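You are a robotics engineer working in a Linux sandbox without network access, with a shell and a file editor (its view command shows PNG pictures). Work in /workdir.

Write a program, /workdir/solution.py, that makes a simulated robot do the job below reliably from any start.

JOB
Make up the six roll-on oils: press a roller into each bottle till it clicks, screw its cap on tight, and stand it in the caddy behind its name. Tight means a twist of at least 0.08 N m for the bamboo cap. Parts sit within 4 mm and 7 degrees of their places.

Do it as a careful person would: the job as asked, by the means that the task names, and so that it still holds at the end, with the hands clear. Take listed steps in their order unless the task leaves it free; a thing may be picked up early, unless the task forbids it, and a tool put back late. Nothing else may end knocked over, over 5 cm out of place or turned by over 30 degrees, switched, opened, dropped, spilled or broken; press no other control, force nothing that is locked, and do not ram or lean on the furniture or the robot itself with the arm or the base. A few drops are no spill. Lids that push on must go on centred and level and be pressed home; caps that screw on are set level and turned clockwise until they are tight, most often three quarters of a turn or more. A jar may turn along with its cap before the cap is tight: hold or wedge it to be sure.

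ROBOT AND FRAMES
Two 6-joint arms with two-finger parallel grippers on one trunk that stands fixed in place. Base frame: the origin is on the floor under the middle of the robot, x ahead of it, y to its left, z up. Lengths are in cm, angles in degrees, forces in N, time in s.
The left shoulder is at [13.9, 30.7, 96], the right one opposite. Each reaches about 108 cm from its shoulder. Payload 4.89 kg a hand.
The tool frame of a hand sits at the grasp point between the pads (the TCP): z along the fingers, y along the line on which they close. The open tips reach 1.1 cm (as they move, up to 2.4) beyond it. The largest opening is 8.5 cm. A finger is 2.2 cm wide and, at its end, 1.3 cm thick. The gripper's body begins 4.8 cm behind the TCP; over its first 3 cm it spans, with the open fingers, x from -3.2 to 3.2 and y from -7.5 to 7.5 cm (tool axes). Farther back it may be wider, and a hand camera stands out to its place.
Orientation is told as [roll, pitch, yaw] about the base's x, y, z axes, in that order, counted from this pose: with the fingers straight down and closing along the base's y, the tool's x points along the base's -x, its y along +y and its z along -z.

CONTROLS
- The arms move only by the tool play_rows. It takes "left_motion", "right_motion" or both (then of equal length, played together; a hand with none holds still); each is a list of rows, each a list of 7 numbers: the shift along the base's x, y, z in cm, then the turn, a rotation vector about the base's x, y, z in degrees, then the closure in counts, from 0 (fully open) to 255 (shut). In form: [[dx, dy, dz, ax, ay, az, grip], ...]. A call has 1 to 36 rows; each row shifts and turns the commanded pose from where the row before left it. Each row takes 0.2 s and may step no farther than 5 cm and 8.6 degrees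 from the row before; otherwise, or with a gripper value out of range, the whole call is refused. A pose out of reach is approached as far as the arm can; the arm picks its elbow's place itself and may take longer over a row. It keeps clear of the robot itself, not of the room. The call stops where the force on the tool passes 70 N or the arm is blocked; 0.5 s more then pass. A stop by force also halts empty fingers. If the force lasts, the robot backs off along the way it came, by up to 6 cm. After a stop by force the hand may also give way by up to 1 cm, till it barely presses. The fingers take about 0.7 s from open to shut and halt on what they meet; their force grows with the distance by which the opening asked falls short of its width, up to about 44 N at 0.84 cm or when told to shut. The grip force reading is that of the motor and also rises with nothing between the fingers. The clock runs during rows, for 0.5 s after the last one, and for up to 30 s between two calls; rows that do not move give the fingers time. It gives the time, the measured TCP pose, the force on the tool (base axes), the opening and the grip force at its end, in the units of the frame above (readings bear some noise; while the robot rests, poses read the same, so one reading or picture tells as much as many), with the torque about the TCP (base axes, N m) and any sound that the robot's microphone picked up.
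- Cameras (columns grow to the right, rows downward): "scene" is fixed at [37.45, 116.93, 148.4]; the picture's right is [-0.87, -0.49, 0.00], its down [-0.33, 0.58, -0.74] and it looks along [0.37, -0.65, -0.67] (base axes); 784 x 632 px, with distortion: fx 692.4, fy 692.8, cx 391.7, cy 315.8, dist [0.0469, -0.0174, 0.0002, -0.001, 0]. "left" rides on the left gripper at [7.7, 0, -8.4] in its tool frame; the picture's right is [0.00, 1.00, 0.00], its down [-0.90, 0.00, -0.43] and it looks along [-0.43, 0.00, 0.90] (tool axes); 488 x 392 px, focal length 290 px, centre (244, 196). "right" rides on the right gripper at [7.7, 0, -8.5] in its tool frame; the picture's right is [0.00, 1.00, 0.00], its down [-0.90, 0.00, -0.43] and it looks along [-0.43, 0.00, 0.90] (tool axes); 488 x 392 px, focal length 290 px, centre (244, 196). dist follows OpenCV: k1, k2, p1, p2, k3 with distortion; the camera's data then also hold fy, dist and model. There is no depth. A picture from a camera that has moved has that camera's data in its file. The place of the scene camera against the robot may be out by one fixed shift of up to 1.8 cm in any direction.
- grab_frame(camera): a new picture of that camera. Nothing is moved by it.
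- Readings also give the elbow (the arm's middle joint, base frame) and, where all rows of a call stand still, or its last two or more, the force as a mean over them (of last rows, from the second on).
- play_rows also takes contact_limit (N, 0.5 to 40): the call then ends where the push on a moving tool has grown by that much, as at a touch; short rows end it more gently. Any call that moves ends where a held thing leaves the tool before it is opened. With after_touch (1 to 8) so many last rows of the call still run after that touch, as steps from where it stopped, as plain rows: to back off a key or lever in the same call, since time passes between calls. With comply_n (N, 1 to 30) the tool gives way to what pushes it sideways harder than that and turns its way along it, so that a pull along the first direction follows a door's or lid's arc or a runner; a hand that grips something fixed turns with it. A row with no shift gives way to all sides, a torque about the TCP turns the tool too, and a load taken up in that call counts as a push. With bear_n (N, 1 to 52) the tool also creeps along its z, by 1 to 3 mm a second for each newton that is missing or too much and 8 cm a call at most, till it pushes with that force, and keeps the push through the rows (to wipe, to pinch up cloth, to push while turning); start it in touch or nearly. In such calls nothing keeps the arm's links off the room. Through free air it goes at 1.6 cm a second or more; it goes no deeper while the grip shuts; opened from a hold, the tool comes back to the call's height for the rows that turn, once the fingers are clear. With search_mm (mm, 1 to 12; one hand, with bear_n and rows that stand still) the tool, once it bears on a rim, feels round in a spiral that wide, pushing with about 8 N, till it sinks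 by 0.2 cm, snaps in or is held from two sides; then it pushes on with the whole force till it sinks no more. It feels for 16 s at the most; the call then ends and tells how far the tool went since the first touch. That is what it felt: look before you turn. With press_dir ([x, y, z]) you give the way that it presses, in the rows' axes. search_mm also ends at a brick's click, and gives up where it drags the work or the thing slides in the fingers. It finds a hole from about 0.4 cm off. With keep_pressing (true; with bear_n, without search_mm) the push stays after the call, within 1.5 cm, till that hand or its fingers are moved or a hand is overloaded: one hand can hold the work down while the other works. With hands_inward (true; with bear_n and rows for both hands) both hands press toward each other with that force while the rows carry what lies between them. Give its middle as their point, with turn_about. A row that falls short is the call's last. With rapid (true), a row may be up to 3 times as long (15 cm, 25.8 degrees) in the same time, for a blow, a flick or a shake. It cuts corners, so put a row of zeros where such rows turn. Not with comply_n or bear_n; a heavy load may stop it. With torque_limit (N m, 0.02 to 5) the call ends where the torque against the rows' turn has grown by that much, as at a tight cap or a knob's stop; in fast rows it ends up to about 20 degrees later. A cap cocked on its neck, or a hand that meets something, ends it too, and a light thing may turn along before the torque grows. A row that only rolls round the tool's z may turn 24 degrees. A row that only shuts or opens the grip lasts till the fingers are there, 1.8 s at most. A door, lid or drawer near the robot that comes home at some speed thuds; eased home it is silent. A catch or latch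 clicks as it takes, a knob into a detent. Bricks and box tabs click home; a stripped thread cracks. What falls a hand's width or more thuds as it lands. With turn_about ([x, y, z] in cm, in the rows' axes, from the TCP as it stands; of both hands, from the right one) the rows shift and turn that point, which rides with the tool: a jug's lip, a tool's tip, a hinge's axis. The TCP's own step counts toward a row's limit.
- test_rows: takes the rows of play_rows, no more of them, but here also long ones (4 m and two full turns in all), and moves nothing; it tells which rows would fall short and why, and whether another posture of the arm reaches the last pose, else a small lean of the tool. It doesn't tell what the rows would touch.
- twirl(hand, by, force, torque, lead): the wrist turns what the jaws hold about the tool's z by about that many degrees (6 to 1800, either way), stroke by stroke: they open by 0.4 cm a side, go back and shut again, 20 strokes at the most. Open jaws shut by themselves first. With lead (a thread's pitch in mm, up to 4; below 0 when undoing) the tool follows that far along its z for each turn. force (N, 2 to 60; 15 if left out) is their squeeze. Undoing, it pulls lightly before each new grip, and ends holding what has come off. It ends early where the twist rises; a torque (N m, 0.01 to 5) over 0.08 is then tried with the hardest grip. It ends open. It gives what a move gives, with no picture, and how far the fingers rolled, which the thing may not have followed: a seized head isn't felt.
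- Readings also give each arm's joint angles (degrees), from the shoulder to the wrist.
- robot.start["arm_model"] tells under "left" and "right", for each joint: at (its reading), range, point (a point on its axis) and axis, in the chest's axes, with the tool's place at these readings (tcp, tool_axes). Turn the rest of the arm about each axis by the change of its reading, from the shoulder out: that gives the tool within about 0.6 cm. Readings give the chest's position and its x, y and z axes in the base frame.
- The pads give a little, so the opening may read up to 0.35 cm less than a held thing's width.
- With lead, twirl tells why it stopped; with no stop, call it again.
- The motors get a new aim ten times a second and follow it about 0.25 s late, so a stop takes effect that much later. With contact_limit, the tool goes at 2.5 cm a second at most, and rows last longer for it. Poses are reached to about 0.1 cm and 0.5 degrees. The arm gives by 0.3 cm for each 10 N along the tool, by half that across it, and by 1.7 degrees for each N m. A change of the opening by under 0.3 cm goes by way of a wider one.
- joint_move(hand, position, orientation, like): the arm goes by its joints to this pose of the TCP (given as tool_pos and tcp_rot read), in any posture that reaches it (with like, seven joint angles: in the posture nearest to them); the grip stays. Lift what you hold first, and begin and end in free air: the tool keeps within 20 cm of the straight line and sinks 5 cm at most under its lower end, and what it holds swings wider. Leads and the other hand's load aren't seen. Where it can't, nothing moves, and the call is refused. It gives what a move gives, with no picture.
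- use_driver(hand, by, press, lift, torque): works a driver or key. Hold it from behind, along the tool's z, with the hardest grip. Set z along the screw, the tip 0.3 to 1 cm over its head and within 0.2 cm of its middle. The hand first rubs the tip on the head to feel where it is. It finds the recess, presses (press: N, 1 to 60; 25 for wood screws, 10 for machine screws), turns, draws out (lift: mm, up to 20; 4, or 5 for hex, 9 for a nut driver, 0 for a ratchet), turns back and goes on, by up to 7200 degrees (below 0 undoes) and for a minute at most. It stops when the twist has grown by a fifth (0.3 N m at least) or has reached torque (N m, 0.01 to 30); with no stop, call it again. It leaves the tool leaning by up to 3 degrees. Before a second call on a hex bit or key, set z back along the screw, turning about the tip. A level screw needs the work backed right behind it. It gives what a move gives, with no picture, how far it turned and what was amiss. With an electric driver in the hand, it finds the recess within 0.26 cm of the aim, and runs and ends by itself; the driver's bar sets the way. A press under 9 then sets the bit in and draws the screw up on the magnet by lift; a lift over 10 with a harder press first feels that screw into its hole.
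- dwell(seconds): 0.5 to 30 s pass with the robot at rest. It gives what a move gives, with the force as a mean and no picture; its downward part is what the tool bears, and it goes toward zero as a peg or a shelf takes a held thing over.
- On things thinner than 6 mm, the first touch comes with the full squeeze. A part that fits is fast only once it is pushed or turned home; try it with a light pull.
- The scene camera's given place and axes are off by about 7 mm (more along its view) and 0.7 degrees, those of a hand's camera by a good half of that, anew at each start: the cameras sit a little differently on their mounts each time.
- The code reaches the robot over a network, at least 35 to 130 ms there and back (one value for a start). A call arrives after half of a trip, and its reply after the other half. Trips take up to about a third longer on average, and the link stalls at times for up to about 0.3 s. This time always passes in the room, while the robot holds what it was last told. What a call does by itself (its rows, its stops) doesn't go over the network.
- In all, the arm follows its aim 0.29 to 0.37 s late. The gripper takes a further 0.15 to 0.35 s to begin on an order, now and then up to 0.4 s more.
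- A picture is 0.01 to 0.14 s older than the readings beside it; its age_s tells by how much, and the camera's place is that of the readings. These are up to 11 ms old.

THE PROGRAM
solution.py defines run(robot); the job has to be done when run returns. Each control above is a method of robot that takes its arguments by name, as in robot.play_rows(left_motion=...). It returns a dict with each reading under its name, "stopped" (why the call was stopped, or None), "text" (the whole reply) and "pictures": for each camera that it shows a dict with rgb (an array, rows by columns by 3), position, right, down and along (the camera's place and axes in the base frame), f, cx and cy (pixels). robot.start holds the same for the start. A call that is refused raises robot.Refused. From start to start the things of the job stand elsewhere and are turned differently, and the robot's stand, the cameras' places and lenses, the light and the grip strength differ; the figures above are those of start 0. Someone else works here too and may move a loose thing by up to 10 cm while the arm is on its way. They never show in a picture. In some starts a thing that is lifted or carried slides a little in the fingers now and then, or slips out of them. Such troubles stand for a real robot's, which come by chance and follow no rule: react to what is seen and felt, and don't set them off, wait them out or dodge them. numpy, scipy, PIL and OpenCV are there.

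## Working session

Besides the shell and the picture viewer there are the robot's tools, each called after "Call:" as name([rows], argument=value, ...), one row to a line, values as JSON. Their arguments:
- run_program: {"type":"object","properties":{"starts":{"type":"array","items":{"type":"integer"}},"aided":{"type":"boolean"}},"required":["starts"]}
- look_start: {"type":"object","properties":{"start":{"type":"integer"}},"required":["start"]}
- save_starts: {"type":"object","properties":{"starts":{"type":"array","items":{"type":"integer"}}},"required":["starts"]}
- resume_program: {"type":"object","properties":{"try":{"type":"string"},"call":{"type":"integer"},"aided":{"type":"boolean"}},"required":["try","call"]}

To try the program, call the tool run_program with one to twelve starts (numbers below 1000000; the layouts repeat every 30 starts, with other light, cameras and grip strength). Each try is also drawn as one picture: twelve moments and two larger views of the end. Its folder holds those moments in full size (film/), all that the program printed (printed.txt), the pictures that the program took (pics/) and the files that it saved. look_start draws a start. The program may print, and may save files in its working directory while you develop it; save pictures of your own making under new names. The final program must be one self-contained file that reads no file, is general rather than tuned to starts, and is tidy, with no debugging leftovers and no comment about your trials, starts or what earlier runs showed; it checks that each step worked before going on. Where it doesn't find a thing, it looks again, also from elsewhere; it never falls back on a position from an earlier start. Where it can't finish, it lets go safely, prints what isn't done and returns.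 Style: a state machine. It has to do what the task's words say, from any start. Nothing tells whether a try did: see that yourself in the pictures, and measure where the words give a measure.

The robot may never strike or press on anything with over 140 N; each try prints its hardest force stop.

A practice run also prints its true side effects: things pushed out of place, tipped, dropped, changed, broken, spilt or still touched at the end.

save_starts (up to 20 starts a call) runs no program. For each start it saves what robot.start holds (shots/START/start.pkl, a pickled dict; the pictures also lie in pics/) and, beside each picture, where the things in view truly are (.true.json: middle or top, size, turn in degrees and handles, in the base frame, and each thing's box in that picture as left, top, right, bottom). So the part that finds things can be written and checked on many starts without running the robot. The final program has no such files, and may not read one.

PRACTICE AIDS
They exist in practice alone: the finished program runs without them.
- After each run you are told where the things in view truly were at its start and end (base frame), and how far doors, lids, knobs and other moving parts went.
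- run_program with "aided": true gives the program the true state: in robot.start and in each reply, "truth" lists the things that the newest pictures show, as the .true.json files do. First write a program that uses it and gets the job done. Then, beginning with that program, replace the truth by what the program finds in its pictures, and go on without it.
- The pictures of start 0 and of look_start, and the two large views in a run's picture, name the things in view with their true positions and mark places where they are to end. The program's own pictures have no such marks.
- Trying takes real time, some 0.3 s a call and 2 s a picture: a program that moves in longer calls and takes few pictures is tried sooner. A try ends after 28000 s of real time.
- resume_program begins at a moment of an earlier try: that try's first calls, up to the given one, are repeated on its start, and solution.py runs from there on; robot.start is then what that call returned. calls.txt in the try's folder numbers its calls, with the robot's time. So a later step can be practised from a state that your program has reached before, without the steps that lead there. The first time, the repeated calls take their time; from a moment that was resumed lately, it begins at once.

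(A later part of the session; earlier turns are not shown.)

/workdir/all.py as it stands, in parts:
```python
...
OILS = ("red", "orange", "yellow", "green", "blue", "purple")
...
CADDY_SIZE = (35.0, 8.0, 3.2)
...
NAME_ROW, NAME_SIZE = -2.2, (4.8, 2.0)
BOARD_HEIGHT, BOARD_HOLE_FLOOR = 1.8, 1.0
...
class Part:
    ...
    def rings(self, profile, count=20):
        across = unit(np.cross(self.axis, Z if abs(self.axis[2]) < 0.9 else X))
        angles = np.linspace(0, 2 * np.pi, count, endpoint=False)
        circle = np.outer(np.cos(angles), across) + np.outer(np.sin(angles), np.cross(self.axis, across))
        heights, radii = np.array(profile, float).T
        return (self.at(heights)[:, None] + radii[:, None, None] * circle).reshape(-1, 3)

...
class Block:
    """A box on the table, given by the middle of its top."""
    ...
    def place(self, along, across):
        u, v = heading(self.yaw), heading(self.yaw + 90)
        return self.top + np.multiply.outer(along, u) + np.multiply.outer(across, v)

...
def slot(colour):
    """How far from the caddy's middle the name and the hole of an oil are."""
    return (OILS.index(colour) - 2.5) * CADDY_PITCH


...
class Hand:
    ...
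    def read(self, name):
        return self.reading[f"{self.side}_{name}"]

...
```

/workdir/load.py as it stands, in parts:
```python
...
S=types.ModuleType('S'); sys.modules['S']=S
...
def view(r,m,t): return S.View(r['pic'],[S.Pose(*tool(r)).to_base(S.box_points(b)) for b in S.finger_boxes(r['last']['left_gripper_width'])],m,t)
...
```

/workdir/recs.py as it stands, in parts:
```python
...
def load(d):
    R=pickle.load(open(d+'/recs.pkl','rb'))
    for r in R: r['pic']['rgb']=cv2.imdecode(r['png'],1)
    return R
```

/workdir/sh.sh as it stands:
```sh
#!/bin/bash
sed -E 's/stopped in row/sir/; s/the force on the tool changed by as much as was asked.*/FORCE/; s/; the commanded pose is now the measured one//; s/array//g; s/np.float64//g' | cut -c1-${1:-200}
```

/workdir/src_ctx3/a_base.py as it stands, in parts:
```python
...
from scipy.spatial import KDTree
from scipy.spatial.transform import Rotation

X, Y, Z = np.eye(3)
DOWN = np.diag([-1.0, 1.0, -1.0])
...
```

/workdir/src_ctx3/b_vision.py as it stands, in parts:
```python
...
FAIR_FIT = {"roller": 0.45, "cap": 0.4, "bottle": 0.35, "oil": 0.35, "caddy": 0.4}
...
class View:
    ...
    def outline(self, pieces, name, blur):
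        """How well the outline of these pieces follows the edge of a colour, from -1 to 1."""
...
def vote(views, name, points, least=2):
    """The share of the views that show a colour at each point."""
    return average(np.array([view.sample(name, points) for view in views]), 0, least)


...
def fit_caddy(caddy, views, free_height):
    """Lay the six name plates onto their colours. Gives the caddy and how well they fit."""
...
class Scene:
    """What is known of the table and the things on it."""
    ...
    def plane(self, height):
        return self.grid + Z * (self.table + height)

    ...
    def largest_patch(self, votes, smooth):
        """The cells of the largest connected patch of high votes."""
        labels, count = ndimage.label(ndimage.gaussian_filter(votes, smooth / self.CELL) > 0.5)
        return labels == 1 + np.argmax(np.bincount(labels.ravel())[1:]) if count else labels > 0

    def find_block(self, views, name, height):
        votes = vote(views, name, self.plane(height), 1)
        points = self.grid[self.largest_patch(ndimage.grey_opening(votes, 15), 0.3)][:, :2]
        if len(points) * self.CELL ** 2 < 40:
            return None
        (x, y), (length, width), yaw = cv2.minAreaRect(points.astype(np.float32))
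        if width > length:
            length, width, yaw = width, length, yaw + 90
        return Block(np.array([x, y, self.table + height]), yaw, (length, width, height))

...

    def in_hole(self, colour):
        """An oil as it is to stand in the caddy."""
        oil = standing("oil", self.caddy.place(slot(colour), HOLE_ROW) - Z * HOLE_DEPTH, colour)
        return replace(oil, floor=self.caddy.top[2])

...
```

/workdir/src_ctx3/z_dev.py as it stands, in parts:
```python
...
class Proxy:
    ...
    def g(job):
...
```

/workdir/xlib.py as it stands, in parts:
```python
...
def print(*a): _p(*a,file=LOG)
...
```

```bash
cd /workdir && for f in $(grep -l "no longer in" runs/01[1-4]_*/log.txt); do echo "=== $f"; grep -B4 "no longer in" $f | ./sh.sh 260; done
```

```text
=== runs/011_start3/log.txt
  #367 t839.3 l 1r [78.47, 52.73, 85.84] [-0.2, 0.1, 15.0] F [0.4, 0.1, 0.3] Tz -0.02 w 3.93 0.1  
  #368 t842.7 l 13r [78.51, 52.66, 80.74] [-0.2, 0.1, 15.0] F [0.8, -0.3, 0.6] Tz -0.02 w 3.93 0.1 {'contact_limit': 4} 
  #369 t844.2 l 1r [78.51, 52.66, 80.75] [-0.2, 0.1, 15.0] F [-0.4, -0.3, 0.5] Tz -0.03 w 2.57 41.8  
  #370 t846.4 l 17r [72.41, 40.63, 90.12] [0.1, 0.0, -15.7] F [-0.5, 1.1, -1.0] Tz 0.01 w 0.02 30.9  ['sir 9 (left hand): the held thing left the tool']
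!! MISHAP clamp Mishap('the bottle is no longer in the fingers')
=== runs/011_start5/log.txt
  #519 t1240.5 l 1r [64.0, 17.97, 83.97] [-0.1, 0.2, -135.1] F [2.3, -0.7, 1.2] Tz -0.01 w 2.55 36.7  
  #520 t1242.1 r 1r [63.1, 17.4, 77.32] [0.2, 81.9, -150.7] F [0.4, -0.2, 0.5] Tz -0.01 w 4.64 0.1  
  #521 t1244.3 r 7r [54.48, 12.43, 78.84] [0.2, 81.9, -150.7] F [0.5, 0.9, -0.5] Tz 0.01 w 4.64 0.1  
  #522 t1246.4 l 25r [70.56, 24.29, 92.64] [0.0, 0.1, -107.5] F [-0.7, 0.0, 1.6] Tz -0.02 w 0.0 30.2  ['sir 8 (left hand): the held thing left the tool']
!! MISHAP stow Mishap('the oil is no longer in the fingers')
=== runs/011_start9/log.txt
  #184 t420.3 l 1r [64.08, 21.99, 84.02] [0.0, 0.0, -135.1] F [0.8, -0.4, -0.4] Tz -0.01 w 2.58 42.3  
  #185 t421.6 r 1r [62.99, 21.41, 77.4] [0.5, 81.9, -151.1] F [0.5, 0.2, -0.5] Tz 0.0 w 4.6 0.1  
  #186 t423.8 r 7r [54.5, 16.39, 78.72] [0.5, 81.9, -151.1] F [-0.5, 0.0, -0.1] Tz 0.02 w 4.6 0.1  
  #187 t425.9 l 25r [71.55, 27.68, 92.42] [-0.1, 0.0, -108.6] F [-0.4, 0.5, 0.5] Tz 0.01 w 0.0 31.1  ['sir 8 (left hand): the held thing left the tool']
!! MISHAP stow Mishap('the oil is no longer in the fingers')
=== runs/014_start12/log.txt
  #290 t673.0 l 2r [63.86, 14.07, 83.9] [0.2, 0.1, -60.1] F [0.3, 0.1, 0.6] Tz 0.02 w 3.88 0.2  
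  #291 t674.2 l 2r [63.76, 14.0, 84.0] [0.2, 0.1, -60.1] F [0.1, 0.1, 0.0] Tz 0.02 w 3.88 0.1  
  #292 t675.5 l 1r [63.76, 14.0, 84.01] [0.2, 0.1, -60.1] F [0.5, -0.1, 1.0] Tz -0.01 w 2.54 30.8  
  #293 t677.6 l 17r [71.12, 19.86, 92.45] [-0.4, 0.1, -44.7] F [0.3, 1.0, 0.1] Tz 0.0 w 0.01 24.7  ['sir 8 (left hand): the held thing left the tool']
!! MISHAP stow Mishap('the oil is no longer in the fingers')
--
  #673 t1533.3 l 13r [64.83, 50.05, 80.66] [0.1, 0.1, 15.2] F [-0.4, 0.2, -0.3] Tz -0.01 w 3.92 0.0 {'contact_limit': 4} 
  #674 t1534.5 l 2r [64.64, 50.19, 80.84] [0.1, 0.2, 15.1] F [-0.4, -0.9, 0.1] Tz -0.01 w 3.92 0.0  
  #675 t1536.0 l 1r [64.62, 50.19, 80.85] [-0.1, -0.3, 15.1] F [0.1, -0.7, 0.1] Tz -0.02 w 2.58 30.9  
  #676 t1538.0 l 17r [70.97, 44.2, 89.16] [-0.1, 0.1, -1.3] F [0.3, 0.5, -0.5] Tz 0.01 w 0.0 24.0  ['sir 7 (left hand): the held thing left the tool']
!! MISHAP clamp Mishap('the bottle is no longer in the fingers')
=== runs/014_start14/log.txt
  #150 t366.4 l 2r [74.93, 58.35, 80.73] [-0.3, 0.0, 75.3] F [0.0, 0.3, 0.2] Tz 0.03 w 3.93 0.1  
  #151 t367.5 l 2r [74.82, 58.41, 80.82] [-0.3, 0.0, 75.3] F [0.2, 0.3, 0.7] Tz 0.0 w 3.93 0.0  
  #152 t369.1 l 1r [74.82, 58.4, 80.84] [-0.3, 0.0, 75.3] F [0.1, 0.3, 0.5] Tz -0.02 w 2.6 22.5  
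  #153 t371.1 l 22r [72.93, 51.8, 89.89] [-0.2, 0.1, 52.9] F [-0.2, 0.2, 0.6] Tz 0.0 w 0.0 16.3  ['sir 7 (left hand): the held thing left the tool']
!! MISHAP clamp Mishap('the bottle is no longer in the fingers')
=== runs/014_start19/log.txt
  #235 t567.0 l 11r [63.76, 24.27, 83.95] [-0.3, -5.1, -59.7] F [0.2, 0.1, 0.6] Tz -0.02 w 3.95 0.1 {'contact_limit': 4} 
  #236 t568.1 l 2r [63.78, 24.16, 83.99] [-0.3, -5.1, -59.7] F [0.7, -0.2, 0.4] Tz 0.0 w 3.95 0.0  
  #237 t569.8 l 1r [63.76, 24.17, 83.98] [-0.1, -4.6, -59.7] F [-0.3, -0.9, -0.5] Tz -0.02 w 2.62 22.6  
  #238 t571.9 l 19r [71.44, 31.73, 92.99] [-0.1, -3.6, -42.6] F [0.4, -0.6, 0.3] Tz -0.03 w 0.0 18.4  ['heard: crash, thud', 'sir 8 (left hand): the held thing left the tool']
!! MISHAP stow Mishap('the oil is no longer in the fingers')
```

```bash
cd /workdir && cat > an5.py <<'E'
from load import *
import re,sys
for f in sorted(glob.glob('runs/0*_*/log.txt')):
    if int(f[5:8])<11: continue
    L=open(f).read().split('\n')
    R=None
    for i,l in enumerate(L):
        if 'MISHAP' in l and 'no longer' in l:
            R=R or recs.load(os.path.dirname(f))
            m=re.match(r'\s+#(\d+) \S+ l \d+r (\[.*?\])',L[i-1]); n=int(m[1]); p1=np.array(eval(m[2]))
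            k=i-2
            while ' l ' not in L[k]: k-=1
            p0=np.array(eval(re.match(r'\s+#(\d+) \S+ l \d+r (\[.*?\])',L[k])[2]))
            before={}
            for r in R:
                if r['n']<n:
                    for t in r['truth']: before[t['name']]=t
            after={}
            for r in [r for r in R if r['n']>n][:14]:
                for t in r['truth']: after[t['name']]=t
            print(f,l[10:60],p0,p1)
            for k,t in after.items():
                if 'tilt' in t and (t['tilt']>5 or np.linalg.norm(np.array(t['centre'][:2])-p0[:2])<6): print('     ',k,t['centre'],t['tilt'])
E
python an5.py
```

```text
runs/011_start3/log.txt clamp Mishap('the bottle is no longer in the finge [78.51 52.66 80.75] [72.41 40.63 90.12]
      red roll-on bottle [75.7, 42.2, 75.3] 90
runs/011_start5/log.txt stow Mishap('the oil is no longer in the fingers') [64.   17.97 83.97] [70.56 24.29 92.64]
      yellow roll-on bottle [71.4, 18.0, 75.3] 90
runs/011_start9/log.txt stow Mishap('the oil is no longer in the fingers') [64.08 21.99 84.02] [71.55 27.68 92.42]
      yellow roll-on bottle [68.8, 24.1, 75.3] 90
      bamboo cap [72.6, 22.4, 75.3] 90
runs/014_start12/log.txt stow Mishap('the oil is no longer in the fingers') [63.76 14.   84.01] [71.12 19.86 92.45]
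      purple roll-on bottle [63.4, 13.8, 77.7] 0
runs/014_start12/log.txt clamp Mishap('the bottle is no longer in the finge [64.62 50.19 80.85] [70.97 44.2  89.16]
      orange roll-on bottle [64.7, 50.6, 77.7] 0
runs/014_start14/log.txt clamp Mishap('the bottle is no longer in the finge [74.82 58.4  80.84] [72.93 51.8  89.89]
      purple roll-on bottle [70.5, 58.9, 75.3] 90
runs/014_start19/log.txt stow Mishap('the oil is no longer in the fingers') [63.76 24.17 83.98] [71.44 31.73 92.99]
      red roll-on bottle [191.0, 1009.9, -6003.6] 164
```

```bash
cd /workdir && cp -r src src_ctx4 && python - <<'E'
import re
p='src/b_vision.py'; s=open(p).read()
old=s[s.index("    def find_block(self"):s.index("    def in_hole(self")]
new='''    def find_board(self, views):
        votes = vote(views, "wood", self.plane(BOARD_HEIGHT), 1)
        points = self.grid[self.largest_patch(ndimage.grey_opening(votes, 15), 0.3)][:, :2]
        if len(points) * self.CELL ** 2 < 40:
            return None
        middle, sides, yaw = cv2.minAreaRect(points.astype(np.float32))
        return Block(np.array([*middle, self.table + BOARD_HEIGHT]), yaw, (*sides, BOARD_HEIGHT))

    def guess_caddy(self, views):
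        """The place and yaw at which the six name plates lie best on their colours."""
        points = self.plane(CADDY_SIZE[2])[::2, ::2]
        votes = {colour: ndimage.gaussian_filter(vote(views, colour, points, 1), 2.5) for colour in OILS}

        def match(yaw):
            caddy = Block(np.zeros(3), yaw, CADDY_SIZE)
            shifts = {colour: -caddy.place(slot(colour), NAME_ROW)[:2] / (2 * self.CELL) for colour in OILS}
            return sum(ndimage.shift(votes[colour], shifts[colour], order=1) for colour in OILS)

        yaw = max(range(0, 360, 2), key=lambda yaw: match(yaw).max())
        return Block(points.reshape(-1, 3)[match(yaw).argmax()], yaw, CADDY_SIZE)

    def find_fixtures(self, views):
        """Find the caddy, the board and the table's outline. Tells whether the caddy was found."""
        caddy, fit = fit_caddy(self.guess_caddy(views), views, not self.gauged)
        if fit < FAIR_FIT["caddy"]:
            return False
        self.caddy, self.table = caddy, caddy.top[2] - CADDY_SIZE[2]
        self.board = self.find_board(views)
        bare = self.largest_patch(vote(views, "table", self.plane(0), 1), 0.3)
        top = np.zeros(bare.shape, np.uint8)
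        cv2.fillConvexPoly(top, cv2.convexHull(np.argwhere(bare)[:, ::-1].astype(np.int32)), 1)
        self.inland = ndimage.distance_transform_edt(np.pad(top, 1))[1:-1, 1:-1] * self.CELL
        self.edge = self.grid[top > 0][:, 0].min()
        return True

'''
open(p,'w').write(s.replace(old,new))
E
cat > an6.py <<'E'
from load import *
import pickle,sys
from multiprocessing import Pool
def f(d):
    out=[]
    R=recs.load(d)
    idx=[i for i,r in enumerate(R) if 'job' in r and r['tag']=='survey']
    for i in idx:
        j=pickle.loads(R[i]['job']); rs=R[i-13:i+1]
        T={}
        for r in rs:
            for t in r['truth']: T[t['name']]=t
        sc=S.Scene(); sc.table=j['table']; sc.gauged=i!=idx[0]
        V=[view(r,j['mount'],j['table']) for r in rs]
        t0=time.time(); g=sc.guess_caddy(V); t0=time.time()-t0
        c,fit=S.fit_caddy(g,V,not sc.gauged)
        ok=sc.find_fixtures(V)
        caps=np.array([S.vote(V,"cap",sc.in_hole(k).rings([(9.4-1.2,0.4)],6),1).mean() for k in S.OILS]) if ok else None
        tr=''.join('X' if any(n.startswith(k) and 'bottle' in n and abs(t['centre'][2]-78.7)<.3 for n,t in T.items()) else '.' for k in S.OILS)
        b=sc.board
        out.append(f"{d[5:]} {i} g {g.top[:2]-c.top[:2]} {g.yaw-c.yaw:.1f} fit {fit:.2f} d {c.top-j['caddy']['top']} caps {caps} {tr} board {b and (b.top[:2],np.array(b.size[:2]))} e {sc.edge} t {t0:.1f}".replace('array',''))
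    return '\n'.join(out)
with Pool(6) as p:
    for o in p.map(f,sorted(glob.glob('runs/'+sys.argv[1]+'_*'))): print(o)
E
nproc; time python an6.py 014
```

```text
2
014_start10 13 g [-0.03  0.08] 0.2 fit 0.74 d [ 0. -0.  0.] caps [0.   0.   0.01 0.1  0.14 0.06] ...... board (([75.12, 80.38]), ([13.75,  9.75])) e 59.25 t 4.9
014_start10 93 g [0.47 0.08] -1.8 fit 0.71 d [0.03 0.03 0.  ] caps [1. 1. 1. 1. 1. 1.] XXXXXX board (([75.38, 80.12]), ([14.25,  9.25])) e 59.25 t 3.8
014_start10 107 g [0.48 0.08] -1.9 fit 0.75 d [0.02 0.03 0.  ] caps [0.99 1.   1.   1.   1.   1.  ] XXXXXX board (([75.38, 80.75]), ([14.  ,  9.25])) e 59.5 t 3.3
014_start11 13 g [ 0.13 -0.32] -0.1 fit 0.73 d [-0. -0.  0.] caps [0.   0.03 0.   0.01 0.01 0.02] ...... board (([75.12, 80.38]), ([13.75,  9.75])) e 59.25 t 4.5
014_start11 80 g [0.14 0.16] -0.2 fit 0.73 d [ 0.   -0.01  0.  ] caps [1. 0. 1. 0. 1. 1.] X.X.XX board (([75.12, 80.38]), ([13.75,  9.75])) e 59.5 t 4.1
014_start11 113 g [0.62 0.14] -0.1 fit 0.72 d [-0.03  0.04  0.  ] caps [1.   1.   1.   0.99 1.   0.67] XXXXXX board (([75.38, 80.  ]), ([14.  ,  9.25])) e 59.5 t 3.8
014_start11 127 g [ 0.62 -0.34] -2.1 fit 0.76 d [-0.03  0.02  0.  ] caps [0.86 0.97 1.   1.   1.   1.  ] XXXXXX board (([75.25, 80.62]), ([14.25,  9.5 ])) e 59.5 t 5.3
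014_start12 13 g [-0.07 -0.41] -0.4 fit 0.74 d [ 0.   -0.01  0.  ] caps [0.   0.   0.04 0.11 0.05 0.03] ...... board (([75.25, 80.5 ]), ([13.5,  9.5])) e 59.0 t 5.4
014_start12 36 g [-0.07 -0.42] -0.6 fit 0.75 d [-0.01  0.    0.  ] caps [0.   0.   0.04 0.13 0.06 0.02] ...... board (([75.25, 80.62]), ([13.75,  9.5 ])) e 59.25 t 2.9
014_start12 67 g [-0.07 -0.42] -0.5 fit 0.75 d [0.   0.01 0.  ] caps [1.   0.   0.05 0.14 0.05 0.02] X..... board (([75.25, 80.62]), ([13.75,  9.5 ])) e 59.25 t 4.2
014_start12 122 g [0.42 0.08] -0.4 fit 0.71 d [0.03 0.   0.  ] caps [1.   0.01 1.   1.   1.   1.  ] X.XXXX board (([75.25, 80.5 ]), ([13.5,  9.5])) e 59.0 t 3.5
014_start12 136 g [ 0.42 -0.42] -0.4 fit 0.73 d [0.03 0.01 0.  ] caps [1.   0.01 1.   1.   1.   1.  ] X.XXXX board (([75.5 , 80.12]), ([14.25,  9.5 ])) e 56.0 t 5.8
014_start12 150 g [0.43 0.07] -0.6 fit 0.73 d [0.03 0.01 0.  ] caps [0.99 0.   1.   1.   1.   1.  ] X.XXXX board (([75.38, 80.75]), ([14.  ,  9.25])) e 59.25 t 6.8
014_start13 13 g [-0.1  -0.28] 0.6 fit 0.74 d [-0.   -0.01  0.01] caps [0.   0.   0.02 0.02 0.08 0.03] ...... board (([75.12, 80.5 ]), ([14.  ,  9.75])) e 59.5 t 5.0
014_start13 36 g [-0.1 -0.3] 0.6 fit 0.75 d [ 0. -0.  0.] caps [0.   0.   0.01 0.01 0.08 0.02] ...... board (([75.12, 80.5 ]), ([14.  ,  9.75])) e 59.5 t 3.7
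014_start13 113 g [ 0.41 -0.32] -1.5 fit 0.72 d [-0.02  0.02  0.  ] caps [1.   1.   1.   0.98 0.95 1.  ] XXXXXX board (([75.5 , 80.12]), ([14.25,  9.5 ])) e 59.0 t 3.4
014_start13 127 g [ 0.41 -0.3 ] -1.4 fit 0.72 d [-0.02 -0.01  0.  ] caps [1.  0.9 1.  1.  1.  1. ] XXXXXX board (([75.25, 80.87]), ([14.25,  9.5 ])) e 59.5 t 1.8
014_start14 13 g [-0.01 -0.36] -0.7 fit 0.70 d [ 0.02 -0.01 -0.01] caps [0.   0.   0.   0.04 0.05 0.02] ...... board (([75.12, 80.5 ]), ([14.  ,  9.75])) e 59.0 t 4.8
014_start14 41 g [-0.03  0.14] -0.8 fit 0.70 d [0. 0. 0.] caps [0.   0.   0.   0.07 1.   0.02] ....X. board (([75.12, 80.5 ]), ([14.  ,  9.75])) e 59.25 t 4.1
014_start14 55 g [-0.04  0.12] -0.7 fit 0.73 d [-0.01 -0.    0.  ] caps [0.01 0.02 0.02 0.1  1.   0.  ] ....X. board (([75.38, 80.12]), ([14.25,  9.25])) e 59.5 t 3.4
014_start14 127 g [0.48 0.13] -0.9 fit 0.73 d [-0.    0.01  0.  ] caps [0.93 0.97 1.   1.   1.   1.  ] XXXXXX board (([75.38, 80.88]), ([14.25,  9.25])) e 59.5 t 4.8
014_start15 13 g [-0.07 -0.04] -0.5 fit 0.72 d [0.   0.   0.03] caps [0.   0.01 0.02 0.05 0.07 0.01] ...... board (([75.12, 80.38]), ([13.75,  9.75])) e 58.0 t 5.1
014_start15 58 g [-0.08 -0.52] -0.5 fit 0.70 d [ 0.01 -0.    0.  ] caps [1.   0.   1.   0.05 0.07 0.01] X.X... board (([75.12, 80.5 ]), ([14.  ,  9.75])) e 57.75 t 4.2
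014_start15 113 g [ 0.42 -0.53] -0.5 fit 0.71 d [-0.03 -0.06  0.  ] caps [1.   1.   1.   1.   1.   0.94] XXXXXX board (([75.38, 80.12]), ([14.25,  9.25])) e 56.0 t 3.6
014_start15 127 g [ 0.44 -0.04] -0.5 fit 0.68 d [-0.04 -0.05  0.  ] caps [1.   0.97 1.   1.   1.   1.  ] XXXXXX board (([75.25, 80.75]), ([14. ,  9.5])) e 59.5 t 5.3
014_start16 13 g [-0.13 -0.08] -0.4 fit 0.70 d [-0.   -0.01  0.01] caps [0.   0.   0.   0.14 0.03 0.01] ...... board (([75.12, 80.38]), ([13.75,  9.75])) e 59.25 t 2.4
014_start16 93 g [ 0.37 -0.09] -0.4 fit 0.68 d [0.02 0.02 0.  ] caps [1.   1.   0.99 0.98 1.   1.  ] XXXXXX board (([75.38, 80.12]), ([14.25,  9.25])) e 59.25 t 5.0
014_start16 107 g [ 0.39 -0.09] -0.6 fit 0.71 d [-0.01  0.02  0.  ] caps [0.87 1.   1.   1.   1.   1.  ] XXXXXX board (([75.38, 80.88]), ([14.25,  9.25])) e 59.5 t 5.3
014_start17 13 g [0.31 0.  ] -0.8 fit 0.75 d [-0.    0.    0.01] caps [0.   0.   0.01 0.15 0.03 0.01] ...... board (([75.25, 80.5 ]), ([ 9.5, 14. ])) e 57.75 t 6.5
014_start17 93 g [0.32 0.02] -0.9 fit 0.73 d [-0.03 -0.01  0.  ] caps [1.   0.98 1.   1.   1.   1.  ] XXXXXX board (([75.38, 80.12]), ([14.25,  9.25])) e 59.0 t 6.5
014_start17 107 g [0.32 0.01] -0.9 fit 0.76 d [-0.01 -0.01  0.  ] caps [0.86 1.   1.   1.   1.   1.  ] XXXXXX board (([75.38, 80.75]), ([14.  ,  9.25])) e 59.5 t 4.5
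014_start18 13 g [-0.14 -0.09] 0.9 fit 0.74 d [-0.    0.01  0.02] caps [0.   0.05 0.02 0.09 0.03 0.01] ...... board (([75.12, 80.38]), ([13.75,  9.75])) e 59.25 t 4.7
014_start18 93 g [ 0.36 -0.1 ] -1.1 fit 0.69 d [-0.03  0.03  0.  ] caps [1. 1. 1. 1. 1. 1.] XXXXXX board (([75.5 , 79.88]), ([14.25,  9.5 ])) e 56.0 t 6.3
014_start18 107 g [ 0.37 -0.09] -1.1 fit 0.72 d [-0.03  0.02  0.  ] caps [1. 1. 1. 1. 1. 1.] XXXXXX board (([75.25, 80.75]), ([14. ,  9.5])) e 59.5 t 6.0
014_start19 13 g [ 0.03 -0.28] 0.2 fit 0.73 d [-0.01 -0.01 -0.01] caps [0.   0.   0.   0.08 0.03 0.05] ...... board (([75.12, 80.5 ]), ([14.  ,  9.75])) e 59.25 t 4.8
014_start19 50 g [ 0.03 -0.3 ] 0.2 fit 0.74 d [0.   0.01 0.  ] caps [0.   0.03 0.   0.08 0.03 1.  ] .....X board (([75.12, 80.5 ]), ([14.  ,  9.75])) e 59.5 t 6.1
014_start19 64 g [ 0.02 -0.28] 0.3 fit 0.75 d [ 0.01 -0.01  0.  ] caps [0.02 0.01 0.01 0.09 0.03 1.  ] .....X board (([75.38, 80.12]), ([14.25,  9.25])) e 59.5 t 5.3
014_start19 78 g [ 0.03 -0.3 ] 0.2 fit 0.79 d [-0. -0.  0.] caps [0.   0.   0.04 0.03 0.02 1.  ] .....X board (([75.37, 80.87]), ([ 9.25, 14.25])) e 59.5 t 2.0
014_start6 13 g [ 0.14 -0.49] 0.2 fit 0.71 d [ 0.    0.   -0.01] caps [0.   0.   0.01 0.05 0.1  0.08] ...... board (([75.25, 80.38]), ([13.75,  9.5 ])) e 59.5 t 5.2
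014_start6 93 g [ 0.13 -0.  ] -1.7 fit 0.69 d [-0.01  0.02  0.  ] caps [1. 1. 1. 1. 1. 1.] XXXXXX board (([75.5 , 80.12]), ([14.25,  9.5 ])) e 59.5 t 6.1
014_start6 107 g [0.63 0.03] -1.7 fit 0.77 d [-0.01 -0.02  0.  ] caps [1. 1. 1. 1. 1. 1.] XXXXXX board (([75.38, 80.62]), ([13.75,  9.25])) e 59.5 t 4.2
014_start8 13 g [-0.11 -0.07] -0.2 fit 0.76 d [ 0.01  0.   -0.01] caps [0.   0.01 0.01 0.05 0.07 0.07] ...... board (([75.12, 80.5 ]), ([14.  ,  9.75])) e 59.5 t 4.9
014_start8 93 g [ 0.38 -0.09] -0.3 fit 0.73 d [-0.02 -0.01  0.  ] caps [1. 1. 1. 1. 1. 1.] XXXXXX board (([75.38, 80.12]), ([14.25,  9.25])) e 59.25 t 2.2
014_start8 107 g [ 0.38 -0.09] -0.3 fit 0.77 d [-0.02 -0.01  0.  ] caps [1. 1. 1. 1. 1. 1.] XXXXXX board (([75.37, 80.87]), ([ 9.25, 14.25])) e 59.5 t 2.0
real	3m57.533s
user	7m28.031s
sys	0m7.140s
```

```bash
cd /workdir && cat > an7.py <<'E'
from load import *
import pickle,sys
ims=[];pics=[]
for d,i in (('014_start15',13),('014_start17',13),('014_start12',136),('014_start18',93),('014_start15',113),('014_start8',13)):
    R=recs.load('runs/'+d); j=pickle.loads(R[i]['job']); rs=R[i-13:i+1]
    sc=S.Scene(); sc.table=j['table']
    V=[view(r,j['mount'],j['table']) for r in rs]
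    v=S.vote(V,'table',sc.plane(0),1)
    ims.append((v[::-1,::-1]*255).astype(np.uint8))
    pics.append(np.hstack([cv2.resize(r['pic']['rgb'],None,fx=.33,fy=.33) for r in rs[:6]]))
a=np.vstack([np.hstack(ims[k:k+2]) for k in (0,2,4)])
a=cv2.cvtColor(a,cv2.COLOR_GRAY2BGR); b=np.vstack(pics)[...,::-1]
cv2.imwrite('v/a.png',a); cv2.imwrite('v/b.png',b)
E
python an7.py
```

```text
(no output)
```

View /workdir/v/a.png

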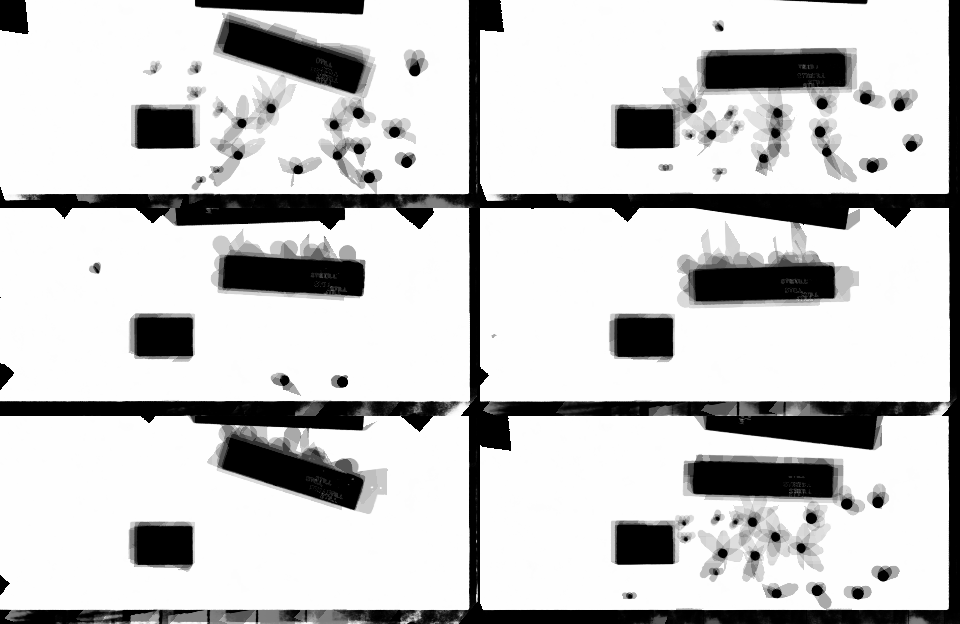

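View /workdir/v/b.png

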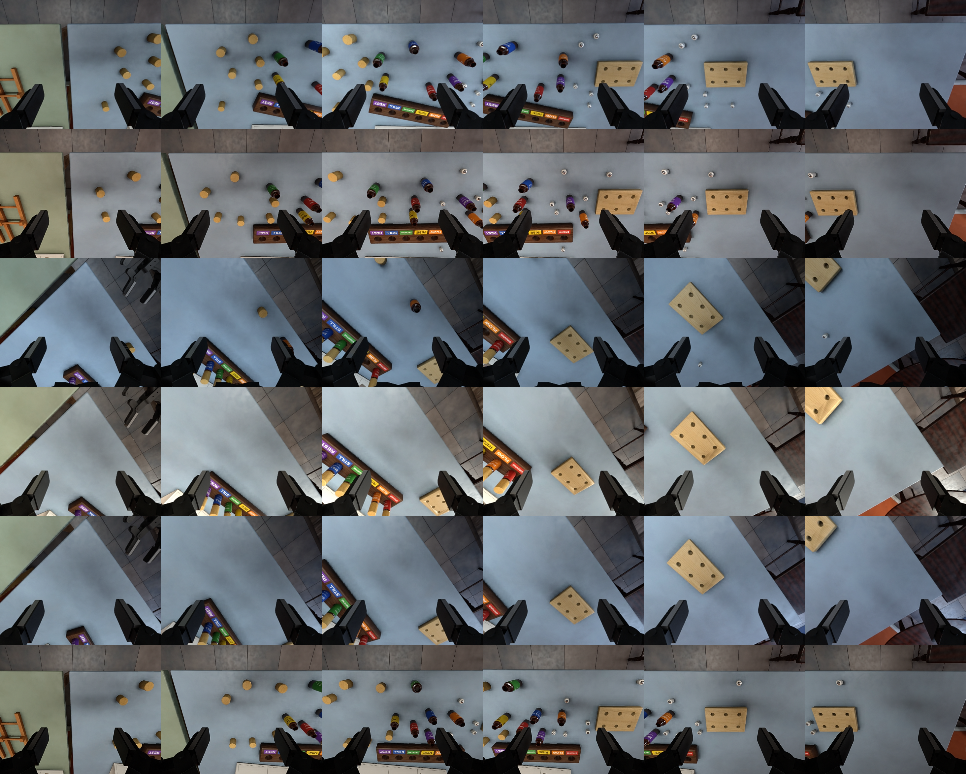

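```bash
cd /workdir && python - <<'E'
p='src/b_vision.py'; s=open(p).read()
old=s[s.index("    def find_fixtures(self"):s.index("    def in_hole(self")]
new='''    def find_edges(self, views):
        """Lay straight lines along the table's near and right edges."""
        bare = self.largest_patch(vote(views, "table", self.plane(0), 1), 0.3)
        rows, columns = np.indices(bare.shape)
        near = np.polyval(siegelslopes(bare.argmax(0)), columns)
        right = np.polyval(siegelslopes(bare.argmax(1)), rows)
        top = (rows >= near) & (columns >= right)
        self.inland = ndimage.distance_transform_edt(np.pad(top, 1))[1:-1, 1:-1] * self.CELL
        self.edge = self.grid[top][:, 0].min()

    def find_fixtures(self, views):
        """Find the caddy, the board and the table's edges. Tells whether the caddy was found."""
        caddy, fit = fit_caddy(self.guess_caddy(views), views, not self.gauged)
        if fit < FAIR_FIT["caddy"]:
            return False
        self.caddy, self.table = caddy, caddy.top[2] - CADDY_SIZE[2]
        self.board = self.find_board(views)
        self.find_edges(views)
        return True

'''
s=s.replace(old,new)
s=s.replace('''            return sum(ndimage.shift(votes[colour], shifts[colour], order=1) for colour in OILS)''','''            return sum(ndimage.shift(votes[colour], shifts[colour], order=1) for colour in OILS)''')
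open(p,'w').write(s)
p='src/a_base.py'; s=open(p).read()
s=s.replace("from scipy.spatial.transform import Rotation\n","from scipy.spatial.transform import Rotation\nfrom scipy.stats import siegelslopes\n")
open(p,'w').write(s)
E
cat > an8.py <<'E'
from load import *
import pickle,sys,scipy
from multiprocessing import Pool
print(scipy.__version__)
def f(d):
    out=[]
    R=recs.load(d)
    idx=[i for i,r in enumerate(R) if 'job' in r and r['tag']=='survey']
    for i in idx:
        j=pickle.loads(R[i]['job']); rs=R[i-13:i+1]
        sc=S.Scene(); sc.table=j['table']
        V=[view(r,j['mount'],j['table']) for r in rs]
        sc.find_edges(V)
        top=sc.inland>0
        out.append(f"[{sc.edge} {sc.grid[top[:,40].argmax(),40,0]} {sc.grid[top[:,400].argmax(),400,0]} y {sc.grid[40,top[40].argmax(),1]} {sc.grid[180,top[180].argmax(),1]}]")
    return d[5:]+' '+' '.join(out)
with Pool(2) as p:
    for o in p.map(f,sorted(glob.glob('runs/'+sys.argv[1]+'_*'))): print(o)
E
time python an8.py 014
```

```text
1.16.1
014_start10 [59.5 59.5 59.5 y 4.75 4.75] [59.5 59.5 59.5 y 4.5 4.5] [59.5 59.5 59.5 y 4.75 4.75]
014_start11 [59.5 59.5 59.5 y 4.75 4.75] [59.5 59.5 59.5 y 4.75 4.75] [59.5 59.5 59.5 y 4.75 4.75] [59.5 59.5 59.5 y 4.75 4.75]
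014_start12 [59.5 59.5 59.5 y 4.75 4.75] [59.5 59.5 59.5 y 4.75 4.75] [59.5 59.5 59.5 y 4.75 4.75] [59.5 59.5 59.5 y 4.75 4.75] [59.75 59.75 59.75 y 4.5 4.5] [59.5 59.5 59.5 y 4.75 4.75]
014_start13 [59.5 59.5 59.5 y 4.75 4.75] [59.5 59.5 59.5 y 4.75 4.75] [59.5 59.5 59.5 y 4.75 4.75] [59.5 59.5 59.5 y 4.75 4.75]
014_start14 [59.5 59.5 59.5 y 4.75 4.75] [59.5 59.5 59.5 y 4.75 4.75] [59.5 59.5 59.5 y 4.75 4.75] [59.5 59.5 59.5 y 4.75 4.75]
014_start15 [59.5 59.5 59.5 y 4.75 4.75] [59.5 59.5 59.5 y 4.75 4.75] [59.5 59.5 59.5 y 4.75 4.75] [59.5 59.5 59.5 y 4.75 4.75]
014_start16 [59.5 59.5 59.5 y 4.75 4.75] [59.5 59.5 59.5 y 4.75 4.75] [59.5 59.5 59.5 y 4.75 4.75]
014_start17 [59.5 59.5 59.5 y 4.75 4.75] [59.5 59.5 59.5 y 4.75 4.75] [59.75 59.75 59.75 y 4.75 4.75]
014_start18 [59.5 59.5 59.5 y 4.75 4.75] [59.5 59.5 59.5 y 4.5 4.5] [59.5 59.5 59.5 y 4.75 4.75]
014_start19 [59.5 59.5 59.5 y 4.75 4.75] [59.5 59.5 59.5 y 4.75 4.75] [59.5 59.5 59.5 y 4.75 4.75] [59.5 59.5 59.5 y 4.75 4.75]
014_start6 [59.5 59.5 59.5 y 4.75 4.75] [59.75 59.75 59.75 y 4.75 4.75] [59.75 59.75 59.75 y 4.75 4.75]
014_start8 [59.5 59.5 59.5 y 4.75 4.75] [59.75 59.75 59.75 y 4.75 4.75] [59.5 59.5 59.5 y 4.75 4.75]
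real	1m44.905s
user	3m16.590s
sys	0m5.201s
```

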